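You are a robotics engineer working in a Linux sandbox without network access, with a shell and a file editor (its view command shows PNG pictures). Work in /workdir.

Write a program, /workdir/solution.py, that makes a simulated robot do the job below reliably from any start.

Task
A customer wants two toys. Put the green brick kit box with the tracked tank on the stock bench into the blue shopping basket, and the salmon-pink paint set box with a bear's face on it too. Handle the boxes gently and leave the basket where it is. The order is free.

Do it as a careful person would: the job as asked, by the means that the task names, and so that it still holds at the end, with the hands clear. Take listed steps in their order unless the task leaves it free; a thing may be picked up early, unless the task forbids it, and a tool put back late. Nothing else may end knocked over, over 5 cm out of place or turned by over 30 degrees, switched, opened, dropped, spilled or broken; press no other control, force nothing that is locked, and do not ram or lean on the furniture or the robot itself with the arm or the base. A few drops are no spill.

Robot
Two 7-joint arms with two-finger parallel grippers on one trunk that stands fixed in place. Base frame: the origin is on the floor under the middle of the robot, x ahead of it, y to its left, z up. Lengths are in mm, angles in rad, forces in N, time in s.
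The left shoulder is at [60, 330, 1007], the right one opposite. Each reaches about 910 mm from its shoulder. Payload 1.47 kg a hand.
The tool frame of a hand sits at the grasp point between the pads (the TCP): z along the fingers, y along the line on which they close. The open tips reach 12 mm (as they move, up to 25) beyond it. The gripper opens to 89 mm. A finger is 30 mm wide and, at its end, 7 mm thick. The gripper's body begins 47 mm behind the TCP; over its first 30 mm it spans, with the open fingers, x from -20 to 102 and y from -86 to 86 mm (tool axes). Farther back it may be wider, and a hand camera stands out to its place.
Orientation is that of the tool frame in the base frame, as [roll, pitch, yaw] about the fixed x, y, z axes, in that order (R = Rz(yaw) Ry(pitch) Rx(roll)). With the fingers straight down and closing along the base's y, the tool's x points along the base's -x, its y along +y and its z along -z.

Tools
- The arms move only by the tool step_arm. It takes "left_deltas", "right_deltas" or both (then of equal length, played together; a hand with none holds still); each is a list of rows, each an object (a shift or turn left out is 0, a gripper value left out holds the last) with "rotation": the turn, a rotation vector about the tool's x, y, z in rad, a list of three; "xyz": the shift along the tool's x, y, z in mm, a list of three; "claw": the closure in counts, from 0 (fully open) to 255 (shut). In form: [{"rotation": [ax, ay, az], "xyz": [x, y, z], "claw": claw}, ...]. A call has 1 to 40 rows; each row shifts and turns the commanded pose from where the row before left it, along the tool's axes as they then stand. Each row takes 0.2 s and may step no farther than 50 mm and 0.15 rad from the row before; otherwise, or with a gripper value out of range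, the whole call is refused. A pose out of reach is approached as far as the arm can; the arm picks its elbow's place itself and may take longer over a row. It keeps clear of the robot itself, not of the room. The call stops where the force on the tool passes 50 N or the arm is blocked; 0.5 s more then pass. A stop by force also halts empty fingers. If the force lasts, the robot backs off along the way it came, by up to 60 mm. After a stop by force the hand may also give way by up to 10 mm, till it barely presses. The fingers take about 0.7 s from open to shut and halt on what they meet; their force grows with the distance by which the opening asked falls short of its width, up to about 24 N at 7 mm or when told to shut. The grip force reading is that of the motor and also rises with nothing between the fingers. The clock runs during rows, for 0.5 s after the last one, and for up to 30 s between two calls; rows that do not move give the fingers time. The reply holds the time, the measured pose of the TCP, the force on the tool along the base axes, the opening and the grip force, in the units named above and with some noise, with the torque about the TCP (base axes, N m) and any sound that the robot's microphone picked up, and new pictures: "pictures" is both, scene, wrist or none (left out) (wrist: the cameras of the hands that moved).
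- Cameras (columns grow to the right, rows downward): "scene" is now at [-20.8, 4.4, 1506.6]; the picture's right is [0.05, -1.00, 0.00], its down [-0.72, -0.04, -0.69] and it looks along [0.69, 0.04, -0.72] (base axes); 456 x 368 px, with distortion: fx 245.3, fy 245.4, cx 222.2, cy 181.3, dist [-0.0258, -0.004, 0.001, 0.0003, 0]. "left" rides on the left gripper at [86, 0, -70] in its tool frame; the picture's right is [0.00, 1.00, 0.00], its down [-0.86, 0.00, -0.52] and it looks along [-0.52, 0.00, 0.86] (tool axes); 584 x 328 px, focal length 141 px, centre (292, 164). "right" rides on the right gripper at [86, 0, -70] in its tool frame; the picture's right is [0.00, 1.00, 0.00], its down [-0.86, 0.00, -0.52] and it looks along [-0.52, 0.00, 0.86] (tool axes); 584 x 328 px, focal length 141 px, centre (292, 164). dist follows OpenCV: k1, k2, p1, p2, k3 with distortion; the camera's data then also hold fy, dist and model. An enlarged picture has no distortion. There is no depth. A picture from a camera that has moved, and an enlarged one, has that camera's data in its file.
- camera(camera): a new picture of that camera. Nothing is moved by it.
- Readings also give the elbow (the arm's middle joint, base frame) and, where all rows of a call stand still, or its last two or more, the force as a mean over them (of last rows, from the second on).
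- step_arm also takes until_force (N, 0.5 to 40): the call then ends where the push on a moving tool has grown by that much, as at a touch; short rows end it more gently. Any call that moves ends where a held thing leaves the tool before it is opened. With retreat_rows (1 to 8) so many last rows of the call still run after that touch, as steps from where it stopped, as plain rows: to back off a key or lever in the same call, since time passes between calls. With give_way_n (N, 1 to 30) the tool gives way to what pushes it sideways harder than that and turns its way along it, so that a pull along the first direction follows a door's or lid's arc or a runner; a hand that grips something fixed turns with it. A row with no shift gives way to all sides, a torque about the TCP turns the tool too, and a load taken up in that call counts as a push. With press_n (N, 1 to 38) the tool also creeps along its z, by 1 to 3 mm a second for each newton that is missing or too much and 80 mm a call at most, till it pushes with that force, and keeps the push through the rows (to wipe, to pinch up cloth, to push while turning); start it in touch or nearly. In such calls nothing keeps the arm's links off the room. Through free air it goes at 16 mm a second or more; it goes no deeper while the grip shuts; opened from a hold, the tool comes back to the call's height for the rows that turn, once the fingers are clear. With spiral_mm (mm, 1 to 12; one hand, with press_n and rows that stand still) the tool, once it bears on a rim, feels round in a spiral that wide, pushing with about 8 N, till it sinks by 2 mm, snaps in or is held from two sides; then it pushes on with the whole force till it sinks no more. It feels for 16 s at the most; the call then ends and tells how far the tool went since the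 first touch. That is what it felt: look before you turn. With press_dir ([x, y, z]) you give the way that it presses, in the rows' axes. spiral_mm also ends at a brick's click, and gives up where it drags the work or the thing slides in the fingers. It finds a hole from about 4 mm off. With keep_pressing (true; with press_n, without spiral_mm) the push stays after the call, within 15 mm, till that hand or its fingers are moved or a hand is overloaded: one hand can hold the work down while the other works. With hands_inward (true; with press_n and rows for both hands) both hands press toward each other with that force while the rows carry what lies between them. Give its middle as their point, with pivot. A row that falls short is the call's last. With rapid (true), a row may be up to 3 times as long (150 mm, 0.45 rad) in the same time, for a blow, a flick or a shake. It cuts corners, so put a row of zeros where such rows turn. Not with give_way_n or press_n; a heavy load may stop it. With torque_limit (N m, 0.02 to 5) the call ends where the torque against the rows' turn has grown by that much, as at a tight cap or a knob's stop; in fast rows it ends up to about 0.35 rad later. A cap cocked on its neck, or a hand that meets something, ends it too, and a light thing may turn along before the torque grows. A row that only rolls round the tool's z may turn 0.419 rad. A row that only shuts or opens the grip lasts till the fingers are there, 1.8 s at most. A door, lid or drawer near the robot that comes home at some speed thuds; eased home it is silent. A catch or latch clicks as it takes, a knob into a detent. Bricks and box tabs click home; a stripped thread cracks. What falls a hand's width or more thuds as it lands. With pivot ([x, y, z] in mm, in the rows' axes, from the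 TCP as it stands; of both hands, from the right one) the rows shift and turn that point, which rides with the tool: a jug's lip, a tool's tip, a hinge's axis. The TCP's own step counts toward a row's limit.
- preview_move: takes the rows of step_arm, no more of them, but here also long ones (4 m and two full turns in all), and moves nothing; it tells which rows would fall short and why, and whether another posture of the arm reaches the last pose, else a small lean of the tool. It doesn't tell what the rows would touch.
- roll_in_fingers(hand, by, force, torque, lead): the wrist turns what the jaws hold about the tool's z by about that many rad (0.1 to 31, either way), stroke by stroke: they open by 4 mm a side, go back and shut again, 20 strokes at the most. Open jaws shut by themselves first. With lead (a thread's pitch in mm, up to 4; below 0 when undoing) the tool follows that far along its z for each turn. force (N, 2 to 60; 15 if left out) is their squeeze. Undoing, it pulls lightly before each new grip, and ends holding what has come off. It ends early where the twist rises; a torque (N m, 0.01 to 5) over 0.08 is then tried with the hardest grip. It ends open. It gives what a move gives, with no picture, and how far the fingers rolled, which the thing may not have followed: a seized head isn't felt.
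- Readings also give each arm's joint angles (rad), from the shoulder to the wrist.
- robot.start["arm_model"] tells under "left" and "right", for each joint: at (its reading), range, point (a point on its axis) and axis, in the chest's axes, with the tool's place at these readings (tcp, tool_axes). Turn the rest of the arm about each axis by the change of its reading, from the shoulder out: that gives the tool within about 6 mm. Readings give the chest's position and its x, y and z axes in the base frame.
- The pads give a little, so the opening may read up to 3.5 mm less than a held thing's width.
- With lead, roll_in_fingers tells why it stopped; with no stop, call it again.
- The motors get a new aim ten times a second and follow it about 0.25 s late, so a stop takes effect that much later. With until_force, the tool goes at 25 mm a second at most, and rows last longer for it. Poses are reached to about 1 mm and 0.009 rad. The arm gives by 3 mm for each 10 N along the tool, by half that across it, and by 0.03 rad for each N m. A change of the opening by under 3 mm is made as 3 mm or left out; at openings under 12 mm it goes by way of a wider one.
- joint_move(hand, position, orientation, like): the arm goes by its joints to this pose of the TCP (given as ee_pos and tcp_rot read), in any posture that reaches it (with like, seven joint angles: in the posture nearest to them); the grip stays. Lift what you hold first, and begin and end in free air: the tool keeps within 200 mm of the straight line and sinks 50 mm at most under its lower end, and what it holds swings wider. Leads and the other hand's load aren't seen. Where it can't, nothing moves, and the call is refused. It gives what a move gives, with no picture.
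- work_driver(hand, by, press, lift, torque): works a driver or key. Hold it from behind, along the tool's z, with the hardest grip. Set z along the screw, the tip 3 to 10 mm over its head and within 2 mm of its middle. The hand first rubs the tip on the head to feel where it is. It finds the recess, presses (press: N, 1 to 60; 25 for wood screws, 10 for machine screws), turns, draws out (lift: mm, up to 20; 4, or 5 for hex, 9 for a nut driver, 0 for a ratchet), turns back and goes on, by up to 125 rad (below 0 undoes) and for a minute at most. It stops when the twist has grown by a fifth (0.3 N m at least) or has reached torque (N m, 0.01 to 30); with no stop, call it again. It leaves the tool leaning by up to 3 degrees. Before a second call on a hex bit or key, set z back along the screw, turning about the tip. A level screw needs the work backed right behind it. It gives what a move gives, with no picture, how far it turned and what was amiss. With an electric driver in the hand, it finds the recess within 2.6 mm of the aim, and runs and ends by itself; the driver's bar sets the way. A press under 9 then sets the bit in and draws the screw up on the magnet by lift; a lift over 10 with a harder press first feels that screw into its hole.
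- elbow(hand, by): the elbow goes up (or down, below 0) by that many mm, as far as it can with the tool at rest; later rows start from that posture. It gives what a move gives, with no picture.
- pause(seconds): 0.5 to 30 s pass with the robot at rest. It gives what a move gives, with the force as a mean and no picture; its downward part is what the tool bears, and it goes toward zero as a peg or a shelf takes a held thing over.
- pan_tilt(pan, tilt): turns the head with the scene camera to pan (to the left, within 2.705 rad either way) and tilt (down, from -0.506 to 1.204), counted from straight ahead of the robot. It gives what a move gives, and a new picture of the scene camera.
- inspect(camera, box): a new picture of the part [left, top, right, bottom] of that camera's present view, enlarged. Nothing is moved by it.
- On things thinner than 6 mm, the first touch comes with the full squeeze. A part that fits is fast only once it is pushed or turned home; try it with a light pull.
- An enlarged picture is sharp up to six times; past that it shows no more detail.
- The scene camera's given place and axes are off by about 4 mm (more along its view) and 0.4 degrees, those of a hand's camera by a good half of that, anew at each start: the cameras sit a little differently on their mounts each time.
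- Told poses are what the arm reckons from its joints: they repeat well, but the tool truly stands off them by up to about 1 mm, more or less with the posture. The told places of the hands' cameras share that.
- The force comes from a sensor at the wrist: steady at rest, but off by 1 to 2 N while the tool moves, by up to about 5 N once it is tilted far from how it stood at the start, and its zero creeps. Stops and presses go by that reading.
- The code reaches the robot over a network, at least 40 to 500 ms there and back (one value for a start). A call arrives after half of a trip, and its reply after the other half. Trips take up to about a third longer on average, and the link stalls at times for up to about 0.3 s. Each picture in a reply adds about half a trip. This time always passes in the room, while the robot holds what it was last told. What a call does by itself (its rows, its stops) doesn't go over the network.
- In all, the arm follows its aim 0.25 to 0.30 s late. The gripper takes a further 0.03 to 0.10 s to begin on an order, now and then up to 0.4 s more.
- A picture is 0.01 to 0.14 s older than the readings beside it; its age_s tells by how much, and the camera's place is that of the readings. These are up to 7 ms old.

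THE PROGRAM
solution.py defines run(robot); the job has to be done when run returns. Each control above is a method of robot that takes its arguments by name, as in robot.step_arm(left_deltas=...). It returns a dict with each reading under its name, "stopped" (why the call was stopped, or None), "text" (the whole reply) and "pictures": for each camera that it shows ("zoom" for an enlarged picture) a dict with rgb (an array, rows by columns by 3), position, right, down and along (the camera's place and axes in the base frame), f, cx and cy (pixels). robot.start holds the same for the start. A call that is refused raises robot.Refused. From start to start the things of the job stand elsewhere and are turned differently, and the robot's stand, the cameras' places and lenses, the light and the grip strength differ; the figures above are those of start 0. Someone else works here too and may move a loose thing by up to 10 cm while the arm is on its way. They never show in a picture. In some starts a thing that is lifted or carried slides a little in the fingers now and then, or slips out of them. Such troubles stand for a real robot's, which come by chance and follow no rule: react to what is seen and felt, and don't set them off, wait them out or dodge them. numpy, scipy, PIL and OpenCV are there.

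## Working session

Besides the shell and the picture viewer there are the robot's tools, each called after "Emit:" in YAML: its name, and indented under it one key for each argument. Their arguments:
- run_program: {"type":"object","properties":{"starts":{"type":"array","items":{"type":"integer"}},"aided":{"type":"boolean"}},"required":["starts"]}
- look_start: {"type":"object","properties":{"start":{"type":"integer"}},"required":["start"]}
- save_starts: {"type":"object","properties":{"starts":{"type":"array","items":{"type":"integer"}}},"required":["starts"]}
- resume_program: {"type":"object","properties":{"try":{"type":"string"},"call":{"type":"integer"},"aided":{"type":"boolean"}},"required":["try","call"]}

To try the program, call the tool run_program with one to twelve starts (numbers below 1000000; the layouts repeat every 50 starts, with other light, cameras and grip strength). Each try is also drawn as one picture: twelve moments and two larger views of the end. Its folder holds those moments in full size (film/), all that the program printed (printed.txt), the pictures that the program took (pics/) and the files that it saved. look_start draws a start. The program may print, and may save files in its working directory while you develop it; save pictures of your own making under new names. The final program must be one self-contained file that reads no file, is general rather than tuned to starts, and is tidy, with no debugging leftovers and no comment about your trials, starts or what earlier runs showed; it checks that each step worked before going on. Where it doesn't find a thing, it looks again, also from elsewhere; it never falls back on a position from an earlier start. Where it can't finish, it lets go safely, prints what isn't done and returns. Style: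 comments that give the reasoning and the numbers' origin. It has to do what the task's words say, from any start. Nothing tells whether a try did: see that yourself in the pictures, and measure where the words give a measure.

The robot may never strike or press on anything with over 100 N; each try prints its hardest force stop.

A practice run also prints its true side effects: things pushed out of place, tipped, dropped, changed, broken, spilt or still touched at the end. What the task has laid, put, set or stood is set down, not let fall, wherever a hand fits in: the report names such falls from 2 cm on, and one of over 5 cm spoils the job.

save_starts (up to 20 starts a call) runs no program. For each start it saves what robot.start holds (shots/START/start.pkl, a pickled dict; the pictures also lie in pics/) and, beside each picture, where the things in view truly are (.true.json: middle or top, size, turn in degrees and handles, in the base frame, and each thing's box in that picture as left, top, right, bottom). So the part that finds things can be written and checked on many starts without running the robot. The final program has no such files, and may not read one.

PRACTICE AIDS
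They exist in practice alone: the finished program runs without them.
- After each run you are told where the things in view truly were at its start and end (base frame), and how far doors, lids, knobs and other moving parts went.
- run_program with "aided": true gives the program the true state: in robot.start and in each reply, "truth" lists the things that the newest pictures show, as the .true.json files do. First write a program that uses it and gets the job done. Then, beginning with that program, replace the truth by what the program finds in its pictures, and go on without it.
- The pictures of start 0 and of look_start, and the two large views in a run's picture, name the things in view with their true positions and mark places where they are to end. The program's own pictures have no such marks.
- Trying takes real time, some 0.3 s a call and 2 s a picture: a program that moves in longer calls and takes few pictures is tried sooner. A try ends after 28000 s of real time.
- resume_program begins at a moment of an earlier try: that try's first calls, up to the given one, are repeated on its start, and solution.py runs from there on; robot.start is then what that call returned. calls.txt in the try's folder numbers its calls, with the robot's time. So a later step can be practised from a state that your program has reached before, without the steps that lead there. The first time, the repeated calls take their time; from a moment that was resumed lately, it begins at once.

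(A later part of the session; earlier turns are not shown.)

```bash
cd /workdir && cat dev/p_job.py
```

```text
# ---------------------------------------------------------------------------
# Moving
# ---------------------------------------------------------------------------
PAD_CORNERS = np.array([[-15., 0., 18.], [15., 0., 18.]])      # in the tool frame, at a box's width
CLEAR_Z = RIM_Z + 90.       # with the TCP this high, the whole hand passes over everything
PARK_JOINTS = [-.6, -.6, 0, 1.9, 0, 1.4, -.6]       # elbow up, all joints far from their stops


class Trouble(Exception):
    """A step didn't work; the bench has to be looked over anew."""


class Impasse(Trouble):
    """There is no step to take, unless a new look shows things differently."""


def rows_through(start, path, step, swing):
    """step_arm's rows for straight moves through the poses of a path."""
    rows, at = [], start
    for goal in path:
        rotvec = Rotation.from_matrix(at.R.T @ goal.R).as_rotvec()
        count = int(max(np.linalg.norm(goal.p - at.p) / step, np.linalg.norm(rotvec) / swing)) + 1
        for k in range(count):
            axes = at.R @ turn(rotvec * k / count)
            rows.append({"xyz": ((goal.p - at.p) @ axes / count).tolist(), "rotation": (rotvec / count).tolist()})
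        at = goal
    return rows


def glide(start, goal, hand, count=6):
    """Tool poses from start to goal that turn the way round on which the last joint has no stop."""
    def split(tool):
        back = -tool.R[:, 2]
        lean = np.cross(UP, back) / np.sinc(np.arccos(np.clip(back[2], -1, 1)) / np.pi)
        level = Pose(tool.p, turn(-lean) @ tool.R)
        outward = np.arctan2(*(tool.p - SHOULDER[hand])[1::-1])
        return np.concatenate([tool.p, lean, [outward + wrap(level.yaw - outward)]])

    x = np.linspace(split(start), split(goal), count + 1)[1:]
    return Pose(x[:, :3], turn(x[:, 3:6]) @ yawed(x[:, 6]) @ FLIP)


def viewpoint(target, hand):
    """A pose from which the hand's camera looks down on a place, as steeply as the reach allows."""
    toward = (target - SHOULDER[hand]) * [1, 1, 0]
    # The camera sits 86 ahead of the TCP and looks 31 degrees back from the fingers.
    tool = Pose(np.append(target[:2], RIM_Z + 200), pointing(np.arctan2(toward[1], toward[0]), .7))
    return drawn_in(tool.shifted(-50 * unit(toward)), hand)


class Body:
    """The robot, with its latest readings."""

    def __init__(self, robot):
        self.robot, self.now = robot, robot.start
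        # At the start all three cameras see the bare bench.
        self.wood = {name: View(picture).wood for name, picture in robot.start["pictures"].items()}

    def tool(self, hand):
        R = Rotation.from_euler("xyz", self.now[hand + "_tcp_rot"]).as_matrix()
        return Pose(np.array(self.now[hand + "_ee_pos"], float), R)

    def look(self, camera):
        return View(self.robot.camera(camera=camera)["pictures"][camera], self.wood.get(camera))

    def look_with_head(self, pan=0., tilt=.75):
        self.now = self.robot.pan_tilt(pan=pan, tilt=tilt)
        return View(self.now["pictures"]["scene"], self.wood.get("scene"))

    def look_from_above(self, place, hand=None):
        hand = hand or nearer_hand(place)
        self.park(OTHER_HAND[hand])
        self.travel(hand, viewpoint(place, hand))
        return self.look(hand)

    def move(self, hand, path, step=40., swing=.12, **options):
        """Follows the path; tells whether the tool got to its end."""
        for rows in batches(rows_through(self.tool(hand), path, step, swing), 40):
            self.now = self.robot.step_arm(**{hand + "_deltas": rows}, **options)
            if self.now["stopped"]:
                return False
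        return np.linalg.norm(self.tool(hand).p - path[-1].p) < 6

    def reaches(self, hand, path):
        """Whether the arm could follow the path; nothing moves."""
        rows = rows_through(self.tool(hand), path, 1000., np.pi)
        return "fall short" not in self.robot.preview_move(**{hand + "_deltas": rows})["text"]

    def fingers(self, hand, opening):
        claw = round(255 * max(1 - opening / FULL_OPENING, 0))
        self.now = self.robot.step_arm(**{hand + "_deltas": [{"claw": claw}]})

    def load(self, hand):
        return -self.now[hand + "_wrist_force"][2]

    def grips(self, hand, box):
        return abs(self.now[hand + "_grip_width"] - box.size[1]) < 6

    def travel(self, hand, goal):
        """Takes the empty hand to a pose, over the top of everything; open, for shut fingers block its camera."""
        if self.now[hand + "_grip_width"] < FULL_OPENING - 3:
            self.fingers(hand, FULL_OPENING)
        start = self.tool(hand)
        rise = max(CLEAR_Z - goal.p[2], 0) * UP
        over = drawn_in(goal.shifted(rise), hand)
        return self.move(hand, [drawn_in(pose, hand) for pose in glide(start, over, hand)] + [goal])

    def withdraw(self, hand):
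        """Takes the fingers off whatever is between them, the way they came, and up."""
        start = self.tool(hand)
        if start.p[2] < CLEAR_Z - 10:
            off = drawn_in(backed_off(start, 60.), hand)
            self.move(hand, [off], step=15.)
            self.move(hand, [drawn_in(off.shifted(max(CLEAR_Z - off.p[2], 0) * UP), hand)])

    def park(self, hand):
        """Takes the hand out to the side, where the head sees past it."""
        goal = Pose(np.array([330., np.copysign(520., SHOULDER[hand][1]), 1270.]), pointing(0., .4))
        if np.linalg.norm(self.tool(hand).p - goal.p) < 10:
            return
        self.withdraw(hand)
        if self.tool(hand).p[2] < CLEAR_Z + 60:
            self.travel(hand, goal)
        try:
            self.now = self.robot.joint_move(hand=hand, position=goal.p.tolist(), like=PARK_JOINTS,
                                             orientation=Rotation.from_matrix(goal.R).as_euler("xyz").tolist())
        except self.robot.Refused:
            self.travel(hand, goal)

    def park_both(self):
        for hand in SHOULDER:
            self.park(hand)


# ---------------------------------------------------------------------------
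# The job
# ---------------------------------------------------------------------------
TOYS = (BRICK_KIT, PAINT_SET)       # the long box first: it has the fewer places in the basket
ROUNDS = 21                         # steps with one toy before it is given up
LOOKOUTS = np.array([[x, y, BENCH_Z] for y in (-350., 350.) for x in (400., 800.)])


def apart(box, other):
    """How far a box's corners are from those of the other; a half turn makes no difference."""
    return np.linalg.norm(box.corners[:, None] - other.corners, axis=-1).min(1).max()


class Job:
    def __init__(self, robot):
        self.body = Body(robot)
        self.basket = None
        self.boxes = {}
        self.rounds_left = dict.fromkeys(TOYS, ROUNDS)

    def run(self):
        """Looks, takes one step with the next toy, and looks again, till both are seen in the basket."""
        while True:
            self.survey()
            toy = self.next_toy()
            if toy is None:
                break
            self.rounds_left[toy] -= 1
            try:
                self.advance(toy)
            except Trouble as trouble:
                print("Looking again:", trouble)
                if isinstance(trouble, Impasse):
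                    self.rounds_left[toy] -= ROUNDS // 3
        self.body.park_both()
        for toy in self.missing():
            print(f"Not done: the {toy.name} is not in the basket.")

    def advance(self, toy):
        if toy not in self.boxes:
            raise Impasse(f"the {toy.name if self.basket else 'basket'} isn't in sight")
        if not self.boxes[toy].stands:
            self.stand_up(toy)
        elif self.boxes[toy].size[2] != toy.size[2]:
            self.turn_upright(toy)
        else:
            self.deliver(toy)

    def next_toy(self):
        return next((toy for toy in self.missing() if self.rounds_left[toy] > 0), None)

    def missing(self):
        return [toy for toy in TOYS if toy not in self.boxes or not self.basket.holds(self.boxes[toy])]

    def others(self, toy):
        return [box for box in self.boxes.values() if box.toy is not toy]

    def survey(self):
        """Finds the basket and the boxes anew: with the head, then from above the basket and the next box."""
        body = self.body
        hand = "right" if self.next_toy() is BRICK_KIT else "left"
        self.boxes = {}
        for pan in (0., .5, -.5):
            body.park_both()
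            views = [body.look_with_head(pan)]
            self.basket = find_basket(views[0])
            if self.basket:
                views.append(body.look_from_above(self.basket.pose.p, hand))
                self.basket = find_basket(views[1])
            if self.basket:
                break
        else:
            return
        self.find(TOYS, views)
        toy = self.next_toy()
        if toy in self.boxes:
            self.find([toy], views + [body.look_from_above(self.boxes[toy].middle)])
        if toy and toy not in self.boxes:
            self.find([toy], views + [body.look_from_above(place) for place in LOOKOUTS])

    def find(self, toys, views):
        found = {**self.boxes, **{toy: find_box(views, toy, self.basket) for toy in toys}}
        self.boxes = {toy: box for toy, box in found.items() if box}

    def surroundings(self, box):
        """What work on the bench has to mind: the tall things, the bench's edge and the flat things."""
        # From over the bench, so that the cupboard's wooden front isn't taken for its top.
        view = self.body.look_from_above(np.array([430., box.middle[1], BENCH_Z]))
        return [replace(self.basket, solid=True)] + self.others(box.toy), *bench_around(view, box)

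    def turn_upright(self, toy):
        """Turns a box back that stands on the wrong side; without room for that, it goes in as it is."""
        box = self.boxes[toy]
        hand = nearer_hand(box.middle)
        paths = quarter_turns(box, hand, *self.surroundings(box))
        if paths:
            self.swing(hand, box, paths)
        else:
            self.deliver(toy)

    def stand_up(self, toy):
        """One step toward standing a fallen box up: a push toward the bench's edge, or raising it there."""
        box = self.boxes[toy]
        if abs(box.pose.R[2, 1]) < np.cos(.14):
            raise Impasse(f"the {toy.name} rests on something that a push would drag along")
        slab = as_slab(box)
        obstacles, edge, clutter = self.surroundings(box)
        raising = {hand: raising_costs(slab.size, slab.pose, hand, edge) for hand in SHOULDER}
        pushing = {hand: best_push(slab, hand, obstacles, edge, clutter) for hand in SHOULDER}
        hand = min(SHOULDER, key=lambda hand: min(raising[hand], pushing[hand][1]))
        path, cost = pushing[hand]
        self.body.park(OTHER_HAND[hand])
        if raising[hand] < cost:
            box, path = swing_up(slab, hand, obstacles)
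            self.swing(hand, box, [path])
        elif path is not None:
            self.push(hand, path)
        else:
            raise Impasse(f"the {toy.name} lies where it can't be stood up")

    def push(self, hand, path):
        body = self.body
        if not body.travel(hand, path[0]):
            raise Trouble("the hand didn't get over the fallen box")
        body.fingers(hand, PUSH_OPENING)
        if not body.move(hand, [path[2]], until_force=4):
            # The fingers reach 30 down the box's side, so they can also push from just above a flat thing.
            early = body.tool(hand).p[2] - path.p[2, 2]
            if early > 15:
                raise Impasse("the fingers don't get down behind the fallen box")
            path = path.shifted((early + 5) * UP)
            body.move(hand, [path[2]])
        slid = body.move(hand, list(path[3:-2]), until_force=8)      # a box slides at 2 N
        body.move(hand, [body.tool(hand).shifted(path.p[-1] - path.p[-3])], until_force=8)
        if not slid:
            raise Trouble("the fallen box doesn't slide")

    def swing(self, hand, box, paths):
        """Grips a fallen box, takes it along the first of the paths that the arm can follow, and sets it down."""
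        body = self.body
        for path in paths:
            aside = path[0].shifted(-65 * path.R[0, :, 2])
            above = drawn_in(aside.shifted(max(RIM_Z + 30 - aside.p[2], 0) * UP), hand)
            if body.travel(hand, above) and body.reaches(hand, [aside, *path]):
                break
            body.park(hand)
        else:
            raise Impasse("the hand doesn't reach the fallen box")
        if not body.move(hand, [aside, path[0]], until_force=4):
            raise Impasse("the fingers don't get round the fallen box")
        body.fingers(hand, 0.)
        # The stop allows for the box's weight and for the 5 N by which a tilted wrist's reading may be off.
        gently = {"step": 15., "swing": .06, "until_force": 15}
        raised = body.grips(hand, box) and body.move(hand, list(path[1:]), **gently)
        if raised:
            body.move(hand, [path[-1].shifted(-35 * UP)], until_force=6)
        elif body.grips(hand, box):
            behind = np.linalg.norm(path.place(PAD_CORNERS) - body.tool(hand).place(PAD_CORNERS), axis=(1, 2)).argmin()
            body.move(hand, list(path[:max(behind, 1)][::-1]), **gently)
        body.fingers(hand, FULL_OPENING)
        if not raised:
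            raise Trouble("the fallen box didn't come up")

    def deliver(self, toy):
        plan = self.approach(toy)
        pick = plan.pick
        carry = Carry(self.body, pick, replace(self.boxes[toy], pose=pick.pose), self.basket)
        try:
            carry.lift()
            carry.cross(plan.pose, plan.shape)
            self.check_basket(pick.hand)
            carry.set_down(plan.pose, plan.shape)
        except Trouble:
            carry.put_back()
            raise
        self.boxes[toy] = replace(carry.box, pose=plan.pose)

    def approach(self, toy):
        """Brings the open fingers astride the box; returns the plan for it."""
        body = self.body
        for _ in range(4):
            box = self.boxes[toy]
            plan = best_plan(box, self.basket, self.others(toy))
            if plan is None:
                raise Impasse(f"the {toy.name} can't be brought into the basket from where it is")
            hand, grip = plan.pick.hand, plan.pick.pose @ plan.pick.hold
            body.park(OTHER_HAND[hand])
            if not body.travel(hand, drawn_in(backed_off(grip, 110.), hand)):
                raise Trouble("the hand didn't get over the box")
            # From here the hand's camera tells the box's place to about 3 mm.
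            views = [body.look(hand)]
            seen, _ = refit_box(views, box, self.basket, 25., .2)
            if agreement(views, seen, self.basket) < IN_SIGHT:
                raise Trouble(f"the {toy.name} is no longer where it was")
            self.boxes[toy] = seen
            if apart(seen, box) < 5:
                break
        else:
            raise Trouble(f"the {toy.name} doesn't stay in one place")
        if abs(wrap(2 * (plan.pick.pose.yaw - box.pose.yaw))) < .1:
            body.fingers(hand, box.size[1] + PICK_GAP)
        if not (body.move(hand, [drawn_in(backed_off(grip, 65.), hand)]) and body.move(hand, [grip], until_force=4)):
            raise Trouble("the fingers met something on their way down")
        views = [body.look(hand)]
        if agreement(views, box, self.basket) < IN_SIGHT:
            raise Trouble(f"the {toy.name} is not between the fingers")
        return plan

    def check_basket(self, hand):
        points = np.concatenate([handle_points(self.body.look(camera)) for camera in ("scene", hand)])
        _, here = fit_handles(points, self.basket.pose, 10., .03)
        _, elsewhere = fit_handles(points, self.basket.pose, 110., .6)
        if elsewhere > 1.2 * here:
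            raise Trouble("the basket has been moved")


class Carry:
    """One box on its way in one hand."""

    def __init__(self, body, pick, box, basket):
        self.body, self.pick, self.hand, self.basket = body, pick, pick.hand, basket
        self.box, self.hold = box, pick.hold
        self.first_sight = None
        self.has_crossed = False

    def held(self):
        return replace(self.box, pose=self.body.tool(self.hand) @ self.hold.inverse())

    def column(self, spot, shape):
        return column(self.box.size, spot[None], SHAPES[[shape]], self.hand)[0, 0]

    def stations_below(self, way):
        return 1 + np.searchsorted(way.p[1:-1, 2], self.held().pose.p[2])

    def follow(self, poses, **options):
        """Takes the box through these poses; tells whether it got to the last."""
        arrived = self.body.move(self.hand, list(poses @ self.hold), **options)
        if not self.body.grips(self.hand, self.box):
            raise Trouble(f"the {self.box.toy.name} slipped out")
        return arrived

    def check_grip(self):
        """Sees how the box has slid in the fingers since they shut on it; under 6 mm is the fit's own noise."""
        tool = self.body.tool(self.hand)
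        seen = refit_held(self.body.look(self.hand), self.held(), tool, self.basket)
        sight = seen.pose.inverse() @ tool
        if self.first_sight is None:
            self.first_sight = sight
        hold = sight @ self.first_sight.inverse() @ self.pick.hold
        if apart(replace(seen, pose=tool @ hold.inverse()), self.held()) > 6:
            self.hold = hold

    def lift(self):
        """Grips the box, feels its weight 15 mm up, and takes it to the top of its column."""
        body, hand, toy = self.body, self.hand, self.box.toy
        unloaded = body.load(hand)
        body.fingers(hand, 0.)
        if not body.grips(hand, self.box):
            body.fingers(hand, FULL_OPENING)
            raise Trouble(f"the fingers missed the {toy.name}")
        self.check_grip()
        way = self.column(self.pick.pose, self.pick.shape)
        self.follow(way[:1].shifted(15 * UP), step=8.)
        # The reading may be 1 N off, so a third of the weight tells.
        if body.load(hand) - unloaded < toy.weight / 3 or not self.follow(way[1:], step=25.):
            raise Trouble(f"the {toy.name} didn't come up")
        self.check_grip()
        # The pads begin 25 or more down the box. With under 15 left, one more slide would lose it.
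        if self.box.size[2] - self.hold.place(PAD_CORNERS)[:, 2].min() < 15:
            raise Trouble(f"the {toy.name} has slid to the fingers' ends")

    def cross(self, spot, shape):
        """Takes the box to the top of a spot's column, with its lowest corner above the rim."""
        self.has_crossed = True
        top = self.column(spot, shape)[-1]
        poses = glide(self.body.tool(self.hand), top @ self.hold, self.hand) @ self.hold.inverse()
        if not self.follow(resting(self.box.size, poses.p, CARRY_Z, poses.R), step=30., swing=.08):
            raise Trouble(f"the {self.box.toy.name} didn't get over its place")
        self.check_grip()

    def set_down(self, spot, shape):
        """Lowers the box till it is felt to stand, and lets go; if it doesn't stand, it goes up again."""
        way = self.column(spot, shape)[np.r_[0, :len(STATIONS)]]
        way.p[0, 2] -= 40       # a station under the floor, so that it is the touch that ends the move
        early = np.inf
        for _ in range(3):
            self.follow(way[:self.stations_below(way)][::-1], until_force=5)
            before, early = early, self.held().corners[:, 2].min() - spot.p[2]
            # An early touch may be one of the sloping wall; from there another push goes on down.
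            if early < 8 or early > before - 3:
                break
        # A box that has slid on the way down stands early, by 35 mm at the most: the pads' depth.
        if not self.body.now["stopped"] or early > 35:
            self.follow(way[self.stations_below(way):], step=25.)
            raise Trouble(f"the {self.box.toy.name} didn't come to stand")
        self.let_go()

    def let_go(self):
        self.body.fingers(self.hand, self.box.size[1] + RELEASE_GAP)
        self.body.withdraw(self.hand)

    def put_back(self):
        """After trouble: a box that is still held goes back to where it stood, or else straight down."""
        body, hand = self.body, self.hand
        try:
            if body.grips(hand, self.box):
                if self.has_crossed:
                    self.cross(self.pick.pose, self.pick.shape)
                self.set_down(self.pick.pose, self.pick.shape)
        except Trouble:
            if body.grips(hand, self.box):
                height = self.held().corners[:, 2].min() - BENCH_Z
                body.move(hand, [body.tool(hand).shifted(-(height + 40) * UP)], until_force=5)
                self.let_go()
        body.withdraw(hand)


def run(robot):
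    Job(robot).run()
```

Emit:
run_program:
  starts: [1034,1035,1036,1037,1038,1039,1040,1041,1042,1043,1044,1045]

```text
start 1034: the program ran to its end; ended at 283 s after 82 calls; force stops 0; side effects: none; picture: runs/059_start1034/film.png
truly, at the start (base frame, mm): brick kit box middle [648.0, -369.0, 900.0], turned -20.0 degrees; shopping basket middle [636.0, -92.0, 908.0], turned -6.0 degrees; craft kit box middle [563.0, 231.0, 905.0], turned 84.0 degrees; left basket handle middle [471.0, -76.0, 1021.0], turned to -0.0 degrees (shut 0.0, open 97.0)
truly, at the end (base frame, mm): brick kit box middle [622.0, -128.0, 903.0], turned -5.0 degrees; shopping basket middle [636.0, -92.0, 908.0], turned -6.0 degrees; craft kit box middle [579.0, -34.0, 908.0], turned 175.0 degrees
truly, parts that move: left basket handle turns from 0 (shut) to 97 (open) degrees: -0 at the start, -0 to -0 on the way, -0 at the end; right basket handle turns from 0 (shut) to 97 (open) degrees: -0 at the start, -0 to -0 on the way, -0 at the end; top bench drawer unit drawer slides from 0 (shut) to 475 (open) mm: 0 at the start, 0 to 0 on the way, 0 at the end
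Looking again: the brick kit box slipped out

start 1035: the program ran to its end; ended at 486 s after 134 calls; force stops 0; side effects: none; picture: runs/059_start1035/film.png
truly, at the start (base frame, mm): brick kit box middle [734.0, -353.0, 900.0], turned -25.0 degrees; shopping basket middle [528.0, 24.0, 908.0], turned -172.0 degrees; craft kit box middle [438.0, 322.0, 905.0], turned -148.0 degrees; right basket handle middle [364.0, 0.0, 1021.0], turned to -0.0 degrees (shut 0.0, open 97.0)
truly, at the end (base frame, mm): brick kit box middle [530.0, -13.0, 903.0], turned 8.0 degrees; shopping basket middle [528.0, 24.0, 908.0], turned -172.0 degrees; craft kit box middle [461.0, 67.0, 908.0], turned -172.0 degrees
truly, parts that move: right basket handle turns from 0 (shut) to 97 (open) degrees: -0 at the start, -0 to -0 on the way, -0 at the end; left basket handle turns from 0 (shut) to 97 (open) degrees: -0 at the start, -0 to -0 on the way, -0 at the end; top bench drawer unit drawer slides from 0 (shut) to 475 (open) mm: 0 at the start, 0 to 0 on the way, 0 at the end; second bench drawer unit drawer slides from 0 (shut) to 475 (open) mm: 0 at the start, 0 to 0 on the way, 0 at the end
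Looking again: the brick kit box slipped out
Looking again: the paint set box slipped out

start 1036: the program ran to its end; ended at 374 s after 107 calls; force stops 0; side effects: none; picture: runs/059_start1036/film.png
truly, at the start (base frame, mm): brick kit box middle [817.0, -413.0, 900.0], turned 2.0 degrees; shopping basket middle [832.0, 1.0, 908.0], turned -123.0 degrees; craft kit box middle [425.0, 169.0, 905.0], turned 22.0 degrees
truly, at the end (base frame, mm): brick kit box middle [836.0, -27.0, 903.0], turned 35.0 degrees; shopping basket middle [832.0, 1.0, 908.0], turned -123.0 degrees; craft kit box middle [841.0, 77.0, 908.0], turned 28.0 degrees
truly, parts that move: right basket handle turns from 0 (shut) to 97 (open) degrees: -0 at the start, -0 to -0 on the way, -0 at the end; left basket handle turns from 0 (shut) to 97 (open) degrees: -0 at the start, -0 to -0 on the way, -0 at the end; top bench drawer unit drawer slides from 0 (shut) to 475 (open) mm: 0 at the start, 0 to 0 on the way, 0 at the end
Looking again: the brick kit box didn't come up
Looking again: the paint set box slipped out

start 1037: the program ran to its end; ended at 227 s after 60 calls; force stops 0; side effects: none; picture: runs/059_start1037/film.png
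truly, at the start (base frame, mm): brick kit box middle [922.0, -326.0, 900.0], turned 9.0 degrees; shopping basket middle [700.0, -50.0, 908.0], turned 0.0 degrees; craft kit box middle [452.0, 158.0, 905.0], turned 5.0 degrees; left basket handle middle [534.0, -50.0, 1021.0], turned to -0.0 degrees (shut 0.0, open 97.0)
truly, at the end (base frame, mm): brick kit box middle [708.0, -87.0, 903.0], turned 0.0 degrees; shopping basket middle [700.0, -50.0, 908.0], turned 0.0 degrees; craft kit box middle [648.0, 1.0, 908.0], turned 1.0 degrees
truly, parts that move: left basket handle turns from 0 (shut) to 97 (open) degrees: -0 at the start, -0 to -0 on the way, -0 at the end; right basket handle turns from 0 (shut) to 97 (open) degrees: -0 at the start, -0 to -0 on the way, -0 at the end; top bench drawer unit drawer slides from 0 (shut) to 475 (open) mm: 0 at the start, 0 to 0 on the way, 0 at the end

start 1038: the program ran to its end; ended at 199 s after 60 calls; force stops 0; side effects: none; picture: runs/059_start1038/film.png
truly, at the start (base frame, mm): brick kit box middle [631.0, -358.0, 900.0], turned 154.0 degrees; shopping basket middle [700.0, -100.0, 908.0], turned 0.0 degrees; craft kit box middle [892.0, 207.0, 905.0], turned -168.0 degrees; left basket handle middle [534.0, -100.0, 1021.0], turned to -0.0 degrees (shut 0.0, open 97.0)
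truly, at the end (base frame, mm): brick kit box middle [705.0, -139.0, 903.0], turned -173.0 degrees; shopping basket middle [700.0, -100.0, 908.0], turned 0.0 degrees; craft kit box middle [653.0, -49.0, 908.0], turned 179.0 degrees
truly, parts that move: left basket handle turns from 0 (shut) to 97 (open) degrees: -0 at the start, -0 to -0 on the way, -0 at the end; right basket handle turns from 0 (shut) to 97 (open) degrees: -0 at the start, -0 to -0 on the way, -0 at the end; top bench drawer unit drawer slides from 0 (shut) to 475 (open) mm: 0 at the start, 0 to 0 on the way, 0 at the end

start 1039: the program ran to its end; ended at 672 s after 141 calls; force stops 0; side effects: none; picture: runs/059_start1039/film.png
truly, at the start (base frame, mm): brick kit box middle [469.0, -261.0, 900.0], turned -177.0 degrees; shopping basket middle [650.0, 0.0, 908.0], turned 0.0 degrees; craft kit box middle [508.0, 235.0, 905.0], turned -156.0 degrees; left basket handle middle [484.0, 0.0, 1021.0], turned to -0.0 degrees (shut 0.0, open 97.0)
truly, at the end (base frame, mm): brick kit box middle [647.0, -38.0, 903.0], turned -179.0 degrees; shopping basket middle [650.0, 0.0, 908.0], turned 0.0 degrees; craft kit box middle [694.0, 195.0, 883.0], turned -90.0 degrees
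truly, parts that move: left basket handle turns from 0 (shut) to 97 (open) degrees: -0 at the start, -0 to -0 on the way, -0 at the end; right basket handle turns from 0 (shut) to 97 (open) degrees: -0 at the start, -0 to -0 on the way, -0 at the end; top bench drawer unit drawer slides from 0 (shut) to 475 (open) mm: 0 at the start, 0 to 0 on the way, 0 at the end; second bench drawer unit drawer slides from 0 (shut) to 475 (open) mm: 0 at the start, 0 to 0 on the way, 0 at the end
Looking again: the brick kit box slipped out
Looking again: the brick kit box slipped out
Looking again: the paint set box slipped out
Looking again: the paint set box lies where it can't be stood up
Looking again: the paint set box rests on something that a push would drag along
Looking again: the paint set box rests on something that a push would drag along
Not done: the paint set box is not in the basket.

start 1040: the program ran to its end; ended at 212 s after 60 calls; force stops 0; side effects: none; picture: runs/059_start1040/film.png
truly, at the start (base frame, mm): brick kit box middle [577.0, -337.0, 900.0], turned 2.0 degrees; shopping basket middle [556.0, 48.0, 908.0], turned 160.0 degrees; craft kit box middle [597.0, 394.0, 905.0], turned 135.0 degrees; right basket handle middle [399.0, 103.0, 1021.0], turned to -0.0 degrees (shut 0.0, open 97.0); sticky hand toy middle [455.0, -470.0, 814.0], turned -90.0 degrees
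truly, at the end (base frame, mm): brick kit box middle [540.0, 18.0, 903.0], turned -20.0 degrees; shopping basket middle [556.0, 48.0, 908.0], turned 160.0 degrees; craft kit box middle [600.0, 87.0, 908.0], turned 160.0 degrees
truly, parts that move: right basket handle turns from 0 (shut) to 97 (open) degrees: -0 at the start, -0 to -0 on the way, -0 at the end; left basket handle turns from 0 (shut) to 97 (open) degrees: -0 at the start, -0 to -0 on the way, -0 at the end; top bench drawer unit drawer slides from 0 (shut) to 475 (open) mm: 0 at the start, 0 to 0 on the way, 0 at the end

start 1041: the program ran to its end; ended at 200 s after 62 calls; force stops 0; side effects: none; picture: runs/059_start1041/film.png
truly, at the start (base frame, mm): brick kit box middle [538.0, -329.0, 900.0], turned 151.0 degrees; shopping basket middle [658.0, 29.0, 908.0], turned 173.0 degrees; craft kit box middle [528.0, 328.0, 905.0], turned 124.0 degrees; right basket handle middle [493.0, 48.0, 1021.0], turned to -0.0 degrees (shut 0.0, open 97.0)
truly, at the end (base frame, mm): brick kit box middle [658.0, -8.0, 903.0], turned -179.0 degrees; shopping basket middle [658.0, 29.0, 908.0], turned 173.0 degrees; craft kit box middle [613.0, 86.0, 908.0], turned 174.0 degrees
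truly, parts that move: right basket handle turns from 0 (shut) to 97 (open) degrees: -0 at the start, -0 to -0 on the way, -0 at the end; left basket handle turns from 0 (shut) to 97 (open) degrees: -0 at the start, -0 to -0 on the way, -0 at the end; top bench drawer unit drawer slides from 0 (shut) to 475 (open) mm: 0 at the start, 0 to 0 on the way, 0 at the end

start 1042: the program ran to its end; ended at 304 s after 81 calls; force stops 0; side effects: none; picture: runs/059_start1042/film.png
truly, at the start (base frame, mm): brick kit box middle [720.0, -256.0, 900.0], turned 26.0 degrees; shopping basket middle [650.0, 0.0, 908.0], turned 0.0 degrees; craft kit box middle [484.0, 337.0, 905.0], turned -28.0 degrees; left basket handle middle [484.0, 0.0, 1021.0], turned to -0.0 degrees (shut 0.0, open 97.0)
truly, at the end (base frame, mm): brick kit box middle [653.0, -41.0, 903.0], turned 8.0 degrees; shopping basket middle [650.0, 0.0, 908.0], turned 0.0 degrees; craft kit box middle [592.0, 48.0, 908.0], turned 0.0 degrees
truly, parts that move: left basket handle turns from 0 (shut) to 97 (open) degrees: -0 at the start, -0 to -0 on the way, -0 at the end; right basket handle turns from 0 (shut) to 97 (open) degrees: -0 at the start, -0 to -0 on the way, -0 at the end; top bench drawer unit drawer slides from 0 (shut) to 475 (open) mm: 0 at the start, 0 to 0 on the way, 0 at the end
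Looking again: the brick kit box slipped out
Looking again: the paint set box slipped out

start 1043: the program ran to its end; ended at 284 s after 76 calls; force stops 0; side effects: none; picture: runs/059_start1043/film.png
truly, at the start (base frame, mm): brick kit box middle [812.0, -268.0, 900.0], turned -159.0 degrees; shopping basket middle [650.0, 0.0, 908.0], turned 0.0 degrees; craft kit box middle [652.0, 261.0, 905.0], turned 122.0 degrees; left basket handle middle [484.0, 0.0, 1021.0], turned to -0.0 degrees (shut 0.0, open 97.0)
truly, at the end (base frame, mm): brick kit box middle [657.0, -37.0, 903.0], turned -174.0 degrees; shopping basket middle [650.0, 0.0, 908.0], turned 0.0 degrees; craft kit box middle [592.0, 51.0, 908.0], turned -180.0 degrees
truly, parts that move: left basket handle turns from 0 (shut) to 97 (open) degrees: -0 at the start, -0 to -0 on the way, -0 at the end; right basket handle turns from 0 (shut) to 97 (open) degrees: -0 at the start, -0 to -0 on the way, -0 at the end; top bench drawer unit drawer slides from 0 (shut) to 475 (open) mm: 0 at the start, 0 to 0 on the way, 0 at the end
Looking again: the brick kit box slipped out
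Looking again: the paint set box slipped out

start 1044: the program ran to its end; ended at 219 s after 62 calls; force stops 0; side effects: none; picture: runs/059_start1044/film.png
truly, at the start (base frame, mm): brick kit box middle [715.0, -256.0, 900.0], turned 6.0 degrees; shopping basket middle [726.0, 12.0, 908.0], turned -173.0 degrees; craft kit box middle [578.0, 342.0, 905.0], turned 64.0 degrees; right basket handle middle [561.0, -7.0, 1021.0], turned to -0.0 degrees (shut 0.0, open 97.0)
truly, at the end (base frame, mm): brick kit box middle [725.0, -23.0, 903.0], turned 7.0 degrees; shopping basket middle [726.0, 12.0, 908.0], turned -173.0 degrees; craft kit box middle [661.0, 58.0, 908.0], turned 7.0 degrees
truly, parts that move: right basket handle turns from 0 (shut) to 97 (open) degrees: -0 at the start, -0 to -0 on the way, -0 at the end; left basket handle turns from 0 (shut) to 97 (open) degrees: -0 at the start, -0 to -0 on the way, -0 at the end; top bench drawer unit drawer slides from 0 (shut) to 475 (open) mm: 0 at the start, 0 to 0 on the way, 0 at the end

start 1045: the program ran to its end; ended at 374 s after 106 calls; force stops 0; side effects: none; picture: runs/059_start1045/film.png
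truly, at the start (base frame, mm): brick kit box middle [822.0, -303.0, 900.0], turned -154.0 degrees; shopping basket middle [808.0, -13.0, 908.0], turned 0.0 degrees; craft kit box middle [521.0, 318.0, 905.0], turned 41.0 degrees; sticky hand toy middle [455.0, -520.0, 814.0], turned -90.0 degrees; left basket handle middle [642.0, -13.0, 1021.0], turned to -0.0 degrees (shut 0.0, open 97.0)
truly, at the end (base frame, mm): brick kit box middle [801.0, -50.0, 903.0], turned 180.0 degrees; shopping basket middle [808.0, -13.0, 908.0], turned 0.0 degrees; craft kit box middle [743.0, 35.0, 908.0], turned 0.0 degrees
truly, parts that move: left basket handle turns from 0 (shut) to 97 (open) degrees: -0 at the start, -0 to -0 on the way, -0 at the end; right basket handle turns from 0 (shut) to 97 (open) degrees: -0 at the start, -0 to -0 on the way, -0 at the end; top bench drawer unit drawer slides from 0 (shut) to 475 (open) mm: 0 at the start, 0 to 0 on the way, 0 at the end
Looking again: the brick kit box slipped out
Looking again: the brick kit box didn't come up
```

```bash
cd /workdir && cat dev/p_geom.py dev/p_raise.py
```

```text
"""Puts the brick kit box and the paint set box into the shopping basket.

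The program looks, takes one step, and looks again, until it sees both boxes in the
basket. A step either carries a standing box there or helps a fallen one up, so a box
that was moved or has slipped out is dealt with wherever it is found next.
"""
from collections import namedtuple
from dataclasses import dataclass, replace
from functools import reduce

import cv2
import numpy as np
from scipy.optimize import differential_evolution
from scipy.spatial.transform import Rotation

# ---------------------------------------------------------------------------
# The room and the robot (mm, rad, N)
# ---------------------------------------------------------------------------
UP = np.array([0., 0., 1.])
BENCH_Z = 800.                      # top of the stock bench

# The basket, measured in pictures taken from straight above it. Its walls
# taper, and its two yellow handles lie folded on the rim.
FLOOR_Z = BENCH_Z + 3.
FLOOR_HALF = np.array([175., 110.])
MOUTH_HALF = np.array([208., 138.])
CORNER_RADIUS = 25.
RIM_Z = BENCH_Z + 230.              # highest point: the handles' hinges
CARRY_Z = RIM_Z + 35.               # a carried box's lowest corner: room for it to slide a little

SHOULDER = {"left": np.array([60., 330., 1007.]), "right": np.array([60., -330., 1007.])}
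OTHER_HAND = {"left": "right", "right": "left"}
# From the arm model: the wrist joint lies 247 behind the TCP and 76 beside the
# tool's axis; upper arm and forearm span 649, of which the arm uses about 640.
WRIST_BACK, WRIST_ASIDE, ARM_SPAN = 247., 76., 636.
FULL_OPENING = 88.8

Toy = namedtuple("Toy", "name colour size weight")
BRICK_KIT = Toy("brick kit box", "green", (280., 60., 200.), 4.2)
PAINT_SET = Toy("paint set box", "salmon", (160., 53., 210.), 2.9)


def unit(v):
    return v / np.linalg.norm(v, axis=-1, keepdims=True)


def batches(items, size=100):
    """The items in slices, which keeps the arrays that grow from them small."""
    return [items[k:k + size] for k in range(0, len(items), size)]


def wrap(angle):
    return (angle + np.pi) % (2 * np.pi) - np.pi


def turn(rotvec):
    """Rotation matrices of rotation vectors, for any leading shape."""
    rotvec = np.asarray(rotvec, float)
    flat = Rotation.from_rotvec(rotvec.reshape(-1, 3)).as_matrix()
    return flat.reshape(rotvec.shape[:-1] + (3, 3))


def yawed(yaw):
    return turn(np.asarray(yaw)[..., None] * UP)


FLAT = turn([np.pi / 2, 0., 0.])    # lays an upright box on its broad side
FLIP = np.diag([1., -1., -1.])      # the tool's axes with the fingers down and the camera ahead


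@dataclass
class Pose:
    """A place and a turn; both may carry the same leading axes."""
    p: np.ndarray
    R: np.ndarray

    def __matmul__(self, other):
        return Pose(self.p + (self.R @ other.p[..., None])[..., 0], self.R @ other.R)

    def __getitem__(self, index):
        return Pose(self.p[index], self.R[index])

    def __len__(self):
        return len(self.p)

    def inverse(self):
        back = np.swapaxes(self.R, -1, -2)
        return Pose(-(back @ self.p[..., None])[..., 0], back)

    def place(self, points):
        return self.p[..., None, :] + points @ np.swapaxes(self.R, -1, -2)

    def local(self, points):
        return (points.reshape(-1, 3) @ self.R - self.p @ self.R).reshape(points.shape)

    def shifted(self, by):
        return Pose(self.p + by, self.R)

    @property
    def yaw(self):
        return np.arctan2(self.R[..., 1, 0], self.R[..., 0, 0])


def upright(x, y, z, yaw):
    return Pose(np.stack(np.broadcast_arrays(x, y, z), -1).astype(float), yawed(yaw))


def pointing(yaw, tilt):
    """Tool axes with the camera toward yaw and the fingers tilted that way from straight down."""
    return yawed(yaw) @ turn(np.multiply.outer(tilt, [0., -1., 0.])) @ FLIP


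def beyond_outline(points, half, radius=0.):
    """How far points lie outside a rectangle or a block with rounded corners; below 0 inside."""
    beyond = [np.abs(points[..., k]) - (extent - radius) for k, extent in enumerate(half)]
    outside = np.sqrt(sum(np.maximum(part, 0) ** 2 for part in beyond))
    return outside + np.minimum(reduce(np.maximum, beyond), 0) - radius


@dataclass
class Box:
    """A toy's box. Its frame is in the middle of the face it rests on, with z up."""
    toy: Toy
    size: np.ndarray
    pose: Pose

    def distance(self, points):
        return beyond_outline(self.pose.local(points) - UP * self.size / 2, self.size / 2)

    @property
    def corners(self):
        return self.pose.place(box_points(self.size))

    @property
    def middle(self):
        return self.pose.p + self.pose.R[:, 2] * self.size[2] / 2

    @property
    def stands(self):
        return self.pose.R[2, 2] > np.cos(.2)       # from 0.25 rad on it would tip


@dataclass
class Basket:
    """The basket. Its frame is in the middle of its floor, with x along its length."""
    pose: Pose
    solid: bool = False     # for work beside it, where its inside is no free room

    def beyond_wall(self, points):
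        """How far the points lie outside the inner wall at their own height."""
        local = self.pose.local(points)
        half = [np.interp(local[..., 2], [0, RIM_Z - FLOOR_Z], ends) for ends in zip(FLOOR_HALF, MOUTH_HALF)]
        return beyond_outline(local, half, CORNER_RADIUS)

    def holds(self, box):
        """Whether the box is down in the basket, and doesn't lie on its rim."""
        return self.beyond_wall(box.middle) < 0 and box.middle[2] < RIM_Z - 20

    def distance(self, points):
        # Wall and handle together are 19 thick; the grips on the short ends stand out by 27 more.
        beyond = self.beyond_wall(points)
        thick = np.where(np.abs(self.pose.local(points)[..., 1]) < 65, 46., 19.)
        aside = beyond - thick if self.solid else np.maximum(-beyond, beyond - thick)
        return np.maximum(aside, points[..., 2] - RIM_Z)


def box_points(size, counts=(2, 2, 2)):
    """A grid of points through a box, in its frame; by default its corners."""
    grid = np.meshgrid(*(np.linspace(-.5, .5, n) for n in counts), indexing="ij")
    return (np.stack(grid, -1).reshape(-1, 3) + UP / 2) * size


def resting(size, xy, z, R):
    """Poses of a box turned by R, the middle of its foot over xy and its lowest corner at z."""
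    lowest = (box_points(size) @ R[..., 2, :, None]).min((-1, -2))
    return Pose(np.stack(np.broadcast_arrays(xy[..., 0], xy[..., 1], z - lowest), -1), R)


# ---------------------------------------------------------------------------
# Planning for a box that has fallen flat
#
# Lying, it is too wide for the gripper. So the open fingers push it along the
# bench until its outer front corner juts over the edge. There the hand takes
# that corner from the side and swings the box up.
# ---------------------------------------------------------------------------
CORNER_INSET = np.array([18., 20.])     # from the corner to the TCP: the pads lie wholly on the box
# The hand at the edge is turned so far toward the bench that its body stays in front of
# it, and dips so far that its camera stays above it.
SIDE_YAW, SIDE_DIP = .17, .12
PUSHER = np.array([-15., 0., -10.])     # in the tool frame: where the fingers' flanks meet a box's top edge
PUSH_OPENING = 60.                      # wide enough to steer the box, narrow enough to pass by the basket
PUSH_HALF = PUSH_OPENING / 2 + 11       # to a finger's outside, with 4 to spare
# Stances: the hand may tilt, and stand aside from the push, which acts anywhere between the two fingers.
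PUSH_TILTS, PUSH_ASIDE = np.repeat(np.radians([0, 20, 35, 50]), 3), np.tile([0., -24., 24.], 4)
# The fingers come down 20 behind the box, push it through its stations, and go straight up.
PUSH_DETOUR = np.array([[20, 20, 20] + [0] * 7, [0] * 10, [200, 100] + [0] * 6 + [100, 200]])
EFFORT_LIMIT = 45.                      # dearer plans would shove other goods about


def as_slab(box):
    """A lying box as a low upright one, whose x and y lie along the bench."""
    return Box(box.toy, box.size[[0, 2, 1]], upright(*box.middle[:2], BENCH_Z, box.pose.yaw))


def corner_grips(size, poses, hand):
    """For poses of a slab: how far it is turned outward, its sides ahead and across, and where to grip it."""
    side = np.sign(SHOULDER[hand][1])
    quarters = np.round(poses.yaw / (np.pi / 2)).astype(int)
    yaw = poses.yaw - quarters * np.pi / 2
    sides = np.stack([size[quarters % 2], size[1 - quarters % 2]], -1)
    corner = (sides / 2 - CORNER_INSET) * [-1, side]
    place = poses.p + (yawed(yaw)[..., :2] @ corner[..., None])[..., 0] + size[2] / 2 * UP
    return side * yaw, sides, Pose(place, yawed(side * SIDE_YAW) @ turn([side * (SIDE_DIP - np.pi / 2), 0, 0]) @ FLIP)


def fold_cost(tool, hand):
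    """Folded to less than 228 with the hand down at the bench, the arm meets its own mount."""
    return .5 * gap_cost((arm_span(tool, hand) - 220) / 2)


def crossing_cost(tool, hand):
    """The other arm, parked, takes up the 330 around its shoulder."""
    return gap_cost(np.linalg.norm((tool.p - SHOULDER[OTHER_HAND[hand]])[..., :2], axis=-1) - 330)


def raising_costs(size, poses, hand, edge):
    """What it costs to raise a slab from these poses."""
    outward, sides, tool = corner_grips(size, poses, hand)
    # The lower finger's linkage, 22 to each side, has to pass in front of the edge, while the
    # box's middle stays well behind it.
    cost = gap_cost(2 * (edge - 22 - tool.p[..., 0])) + gap_cost(poses.p[..., 0] - edge - 22)
    cost += fold_cost(tool, hand) + crossing_cost(tool, hand)
    # A box that stands lower than 190 would take the hand down between the wall and the other box.
    cost += 20 * (sides[..., 1] < 190)
    # Turned outward by more than 0.5 rad, the box would be in the way of the hand's camera.
    return cost + gap_cost(100 * (.54 - outward)) / 2 + gap_cost(100 * (outward + .4)) / 2


def swing_up(slab, hand, obstacles):
    """The box as it will stand, and the tool's poses from the lying box up to there."""
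    outward, (length, height), grip = corner_grips(slab.size, slab.pose, hand)
    side, size = np.sign(SHOULDER[hand][1]), np.array([length, slab.size[2], height])
    hold = Pose(np.array([CORNER_INSET[0] - length / 2, 0, height - CORNER_INSET[1]]), pointing(0., SIDE_YAW - outward))
    # On its way up the box also slides back onto the bench, as far as there is room.
    ends = upright(slab.pose.p[0] + np.array([70., 35., 0.]), slab.pose.p[1], BENCH_Z, np.full(3, side * outward))
    end = ends[np.argmax(np.minimum(clearance(ends.place(box_points(size, (5, 2, 4))), obstacles), 30))]
    share = np.linspace(0, 1, 9)[:, None]
    R = end.R @ turn((1 - share) * [side * (SIDE_DIP - np.pi / 2), 0, 0])
    poses = on_bench(size, slab.pose.p + share ** 2 * (end.p - slab.pose.p), R)
    # It hovers by as much as the grip may be shallower than meant.
    return Box(slab.toy, size, end), stacked([grip, *poses.shifted((4 + 14 * np.sin(share * np.pi / 2)) * UP) @ hold])


def pushes(size, lengths):
    """Pushes that a slab follows: its poses on the way, the fingers' places on it for each stance, and the effort."""
    face, drift, lever, length = (grid.ravel() for grid in np.meshgrid(
        np.arange(4), [-.3, -.15, 0, .15, .3], np.linspace(-1, 1, 7), lengths))
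    depth, breadth = size[face % 2] / 2, size[1 - face % 2] / 2
    # The push may point 0.3 rad off square without slipping. It turns the slab by its
    # lever about the middle, against the friction at the ends.
    room = breadth - PUSH_HALF      # both fingers have to be on the face
    offset = lever * room
    swing = (offset - depth * np.tan(drift)) / depth ** 2 * length
    swings = swing[:, None] * STATIONS
    chords = length[:, None] * STATIONS * np.sinc(swings / 2 / np.pi)
    heading = (face * np.pi / 2 + drift)[:, None] + swings / 2
    ways = upright(-chords * np.cos(heading), -chords * np.sin(heading), 0., swings)
    across = np.clip(offset + PUSH_ASIDE[:, None], -room, room).T
    faces = upright(0., 0., np.full(len(face), size[2]), face * np.pi / 2)
    fingers = faces[:, None] @ upright(depth[:, None], across, 0., 0 * across)
    efforts = 5 + length / 100 + 3 * np.abs(drift) + 2 * np.abs(swing)
    gentle = np.abs(swing) < .8
    return ways[gentle], fingers[gentle], efforts[gentle]


def push_costs(slab, ways, fingers, hand, obstacles, clutter):
    """The cost of each way of the slab in its best stance, and the tool's poses for it."""
    outline = box_points(slab.size, (5, 5, 2))
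    gaps = clearance(ways.place(outline), obstacles)
    costs = .3 * gap_cost(gaps[:, 1:].min(1) + np.maximum(14 - gaps[:, 0], 0))
    # Small things on the bench are in the way by the area that the slab or the fingers would sweep.
    swept = beyond_outline(ways[:, 1:].inverse().place(clutter), slab.size[:2] / 2 + 5) < 0
    costs += .5 * swept.any(1).sum(1)
    stations = ways[:, None, [0, 0, 0, 1, 2, 3, 4, 5, 5, 5]]
    contact = stations @ fingers[:, :, None] @ upright(*PUSH_DETOUR, np.zeros(10))
    under_fingers = beyond_outline(contact[:, :, 2].inverse().place(clutter) - [10, 0, 0], [25, PUSH_HALF]) < 0
    R = pointing(0., PUSH_TILTS)
    tool = contact @ Pose(-R @ PUSHER, R)[:, None]
    spheres = hand_spheres(PUSH_OPENING)
    gap = np.minimum(clearance(tool.place(spheres[:, :3]), obstacles, spheres[:, 3]),
                     clearance(forearm_points(tool, hand), obstacles, 55.))
    arm = reach_cost(tool, hand) + twist_cost(tool.p, tool.yaw, hand) + crossing_cost(tool, hand)
    stances = (arm + .5 * gap_cost(gap)).max(-1)
    stances += .15 * under_fingers.sum(-1) + PUSH_TILTS + np.abs(PUSH_ASIDE) / 12
    return costs + stances.min(1), tool[np.arange(len(stances)), stances.argmin(1)]


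def best_push(slab, hand, obstacles, edge, clutter):
    """The first of up to two pushes after which a slab can be raised, as the tool's poses, and the whole cost."""
    ways, fingers, efforts = pushes(slab.size, [15, 30, 50, 80, 120, 180, 260, 340])
    firsts = [(0., slab.pose, None)]
    for chosen in batches(np.arange(len(ways)), 50):
        moved = slab.pose @ ways[chosen]
        costs, tools = push_costs(slab, moved, fingers[chosen], hand, obstacles, clutter)
        costs += efforts[chosen] + gap_cost(moved.p[:, -1, 0] - edge - 22)
        firsts += [(costs[k], moved[k, -1], tools[k]) for k in np.flatnonzero(np.isfinite(costs))]
    ways, fingers, efforts = pushes(slab.size, np.arange(10, 560, 8))
    best = None, EFFORT_LIMIT
    for cost, start, path in sorted(firsts, key=lambda first: first[0]):
        totals = cost + efforts + raising_costs(slab.size, start @ ways[:, -1], hand, edge)
        chosen = np.argsort(totals)[:min(60, (totals < best[1]).sum())]
        if len(chosen):
            costs, tools = push_costs(slab, start @ ways[chosen], fingers[chosen], hand, obstacles, clutter)
            costs += totals[chosen]
            if costs.min() < best[1]:
                best = tools[costs.argmin()] if path is None else path, costs.min()
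    return best


# ---------------------------------------------------------------------------
# Planning for a box that has landed on another of its narrow sides
#
# The two boxes go in side by side only at about the same height; otherwise the
# hand that sets the lower one down would meet the higher. So the hand gives the
# box a quarter turn, on its way to a free place on the bench.
# ---------------------------------------------------------------------------
# How much of the way and of the turn is done at each station: the turn begins where there is room.
WAY_DONE, TURN_DONE = np.minimum(np.arange(11) / 7, 1), np.maximum(np.arange(-4, 7) / 6, 0)
TURN_HOVER = 15.        # over the bench: more than the error of the grip, and no height to fall from


def turning_ways(box, edge):
    """Ways to places on the box's side of the bench, on which its near end swings up: the box's poses and its track."""
    x, y, swivel, flip = (grid.reshape(-1, 1) for grid in np.meshgrid(
        edge + np.arange(130, 450, 60), np.copysign(np.arange(150, 450, 50), box.middle[1]),
        np.linspace(-1.5, 1.5, 7), [0, np.pi]))
    xy = box.middle[:2] + WAY_DONE[:, None] * (np.stack([x, y], -1) - box.middle[:2])
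    tracks = upright(xy[..., 0], xy[..., 1], BENCH_Z, box.pose.yaw + flip + swivel * WAY_DONE)
    R = tracks.R @ turn(np.outer(TURN_DONE, [0, np.pi / 2, 0]))
    return on_bench(box.size, xy, R).shifted(TURN_HOVER * UP), tracks


def quarter_turns(box, hand, obstacles, edge, clutter):
    """The few cheapest turns, each with another hold, as the tool's poses from the grip on."""
    ways, tracks = turning_ways(box, edge)
    gaps = clearance(ways.place(box_points(box.size, (5, 2, 4))), obstacles)
    base = gap_cost(gaps[:, 1:].min(1) + np.maximum(14 - gaps[:, 0], 0)) + gap_cost(gaps[:, -1] / 2)
    swept = beyond_outline(tracks[:, 1:].inverse().place(clutter), [box.size.max() / 2 + 20, box.size[1]]) < 0
    base += .5 * swept.any(1).sum(1) + twist_cost(tracks.p, tracks.yaw, hand).max(1)
    base += np.linalg.norm(tracks.p[:, -1] - tracks.p[:, 0], axis=1) / 100
    ways, base = ways[base < EFFORT_LIMIT], base[base < EFFORT_LIMIT]
    # At the near top corner the hand may tilt further than elsewhere, and so ends nearer to upright.
    corner = np.array([CORNER_INSET[0] - box.size[0] / 2, 0, box.size[2] - CORNER_INSET[1]])
    holds = [Pose(corner, pointing(0., tilt)) for tilt in np.radians([30, 45, 60, 75, 90])]
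    turns, spheres = [], hand_spheres(FULL_OPENING)
    for hold in holds + [depths[0] for depths in grips(box) if depths] if len(ways) else []:
        tools = ways @ hold
        points = tools.place(spheres[:, :3])
        gap = np.min([clearance(points, obstacles, spheres[:, 3]), (points[..., 2] - spheres[:, 3]).min(-1) - BENCH_Z,
                      clearance(forearm_points(tools, hand), obstacles, 55.)], 0)
        costs = base + (reach_cost(tools, hand) + fold_cost(tools, hand) + .5 * gap_cost(gap)).max(1)
        path = tools[costs.argmin()]
        turns.append((costs.min() + grip_cost(box, hold) + 6 * abs(path.R[-1, 2, 0]), path))
    return [stacked([path[0].shifted(-TURN_HOVER * UP), *path])
            for cost, path in sorted(turns, key=lambda choice: choice[0])[:8] if cost < EFFORT_LIMIT]
```

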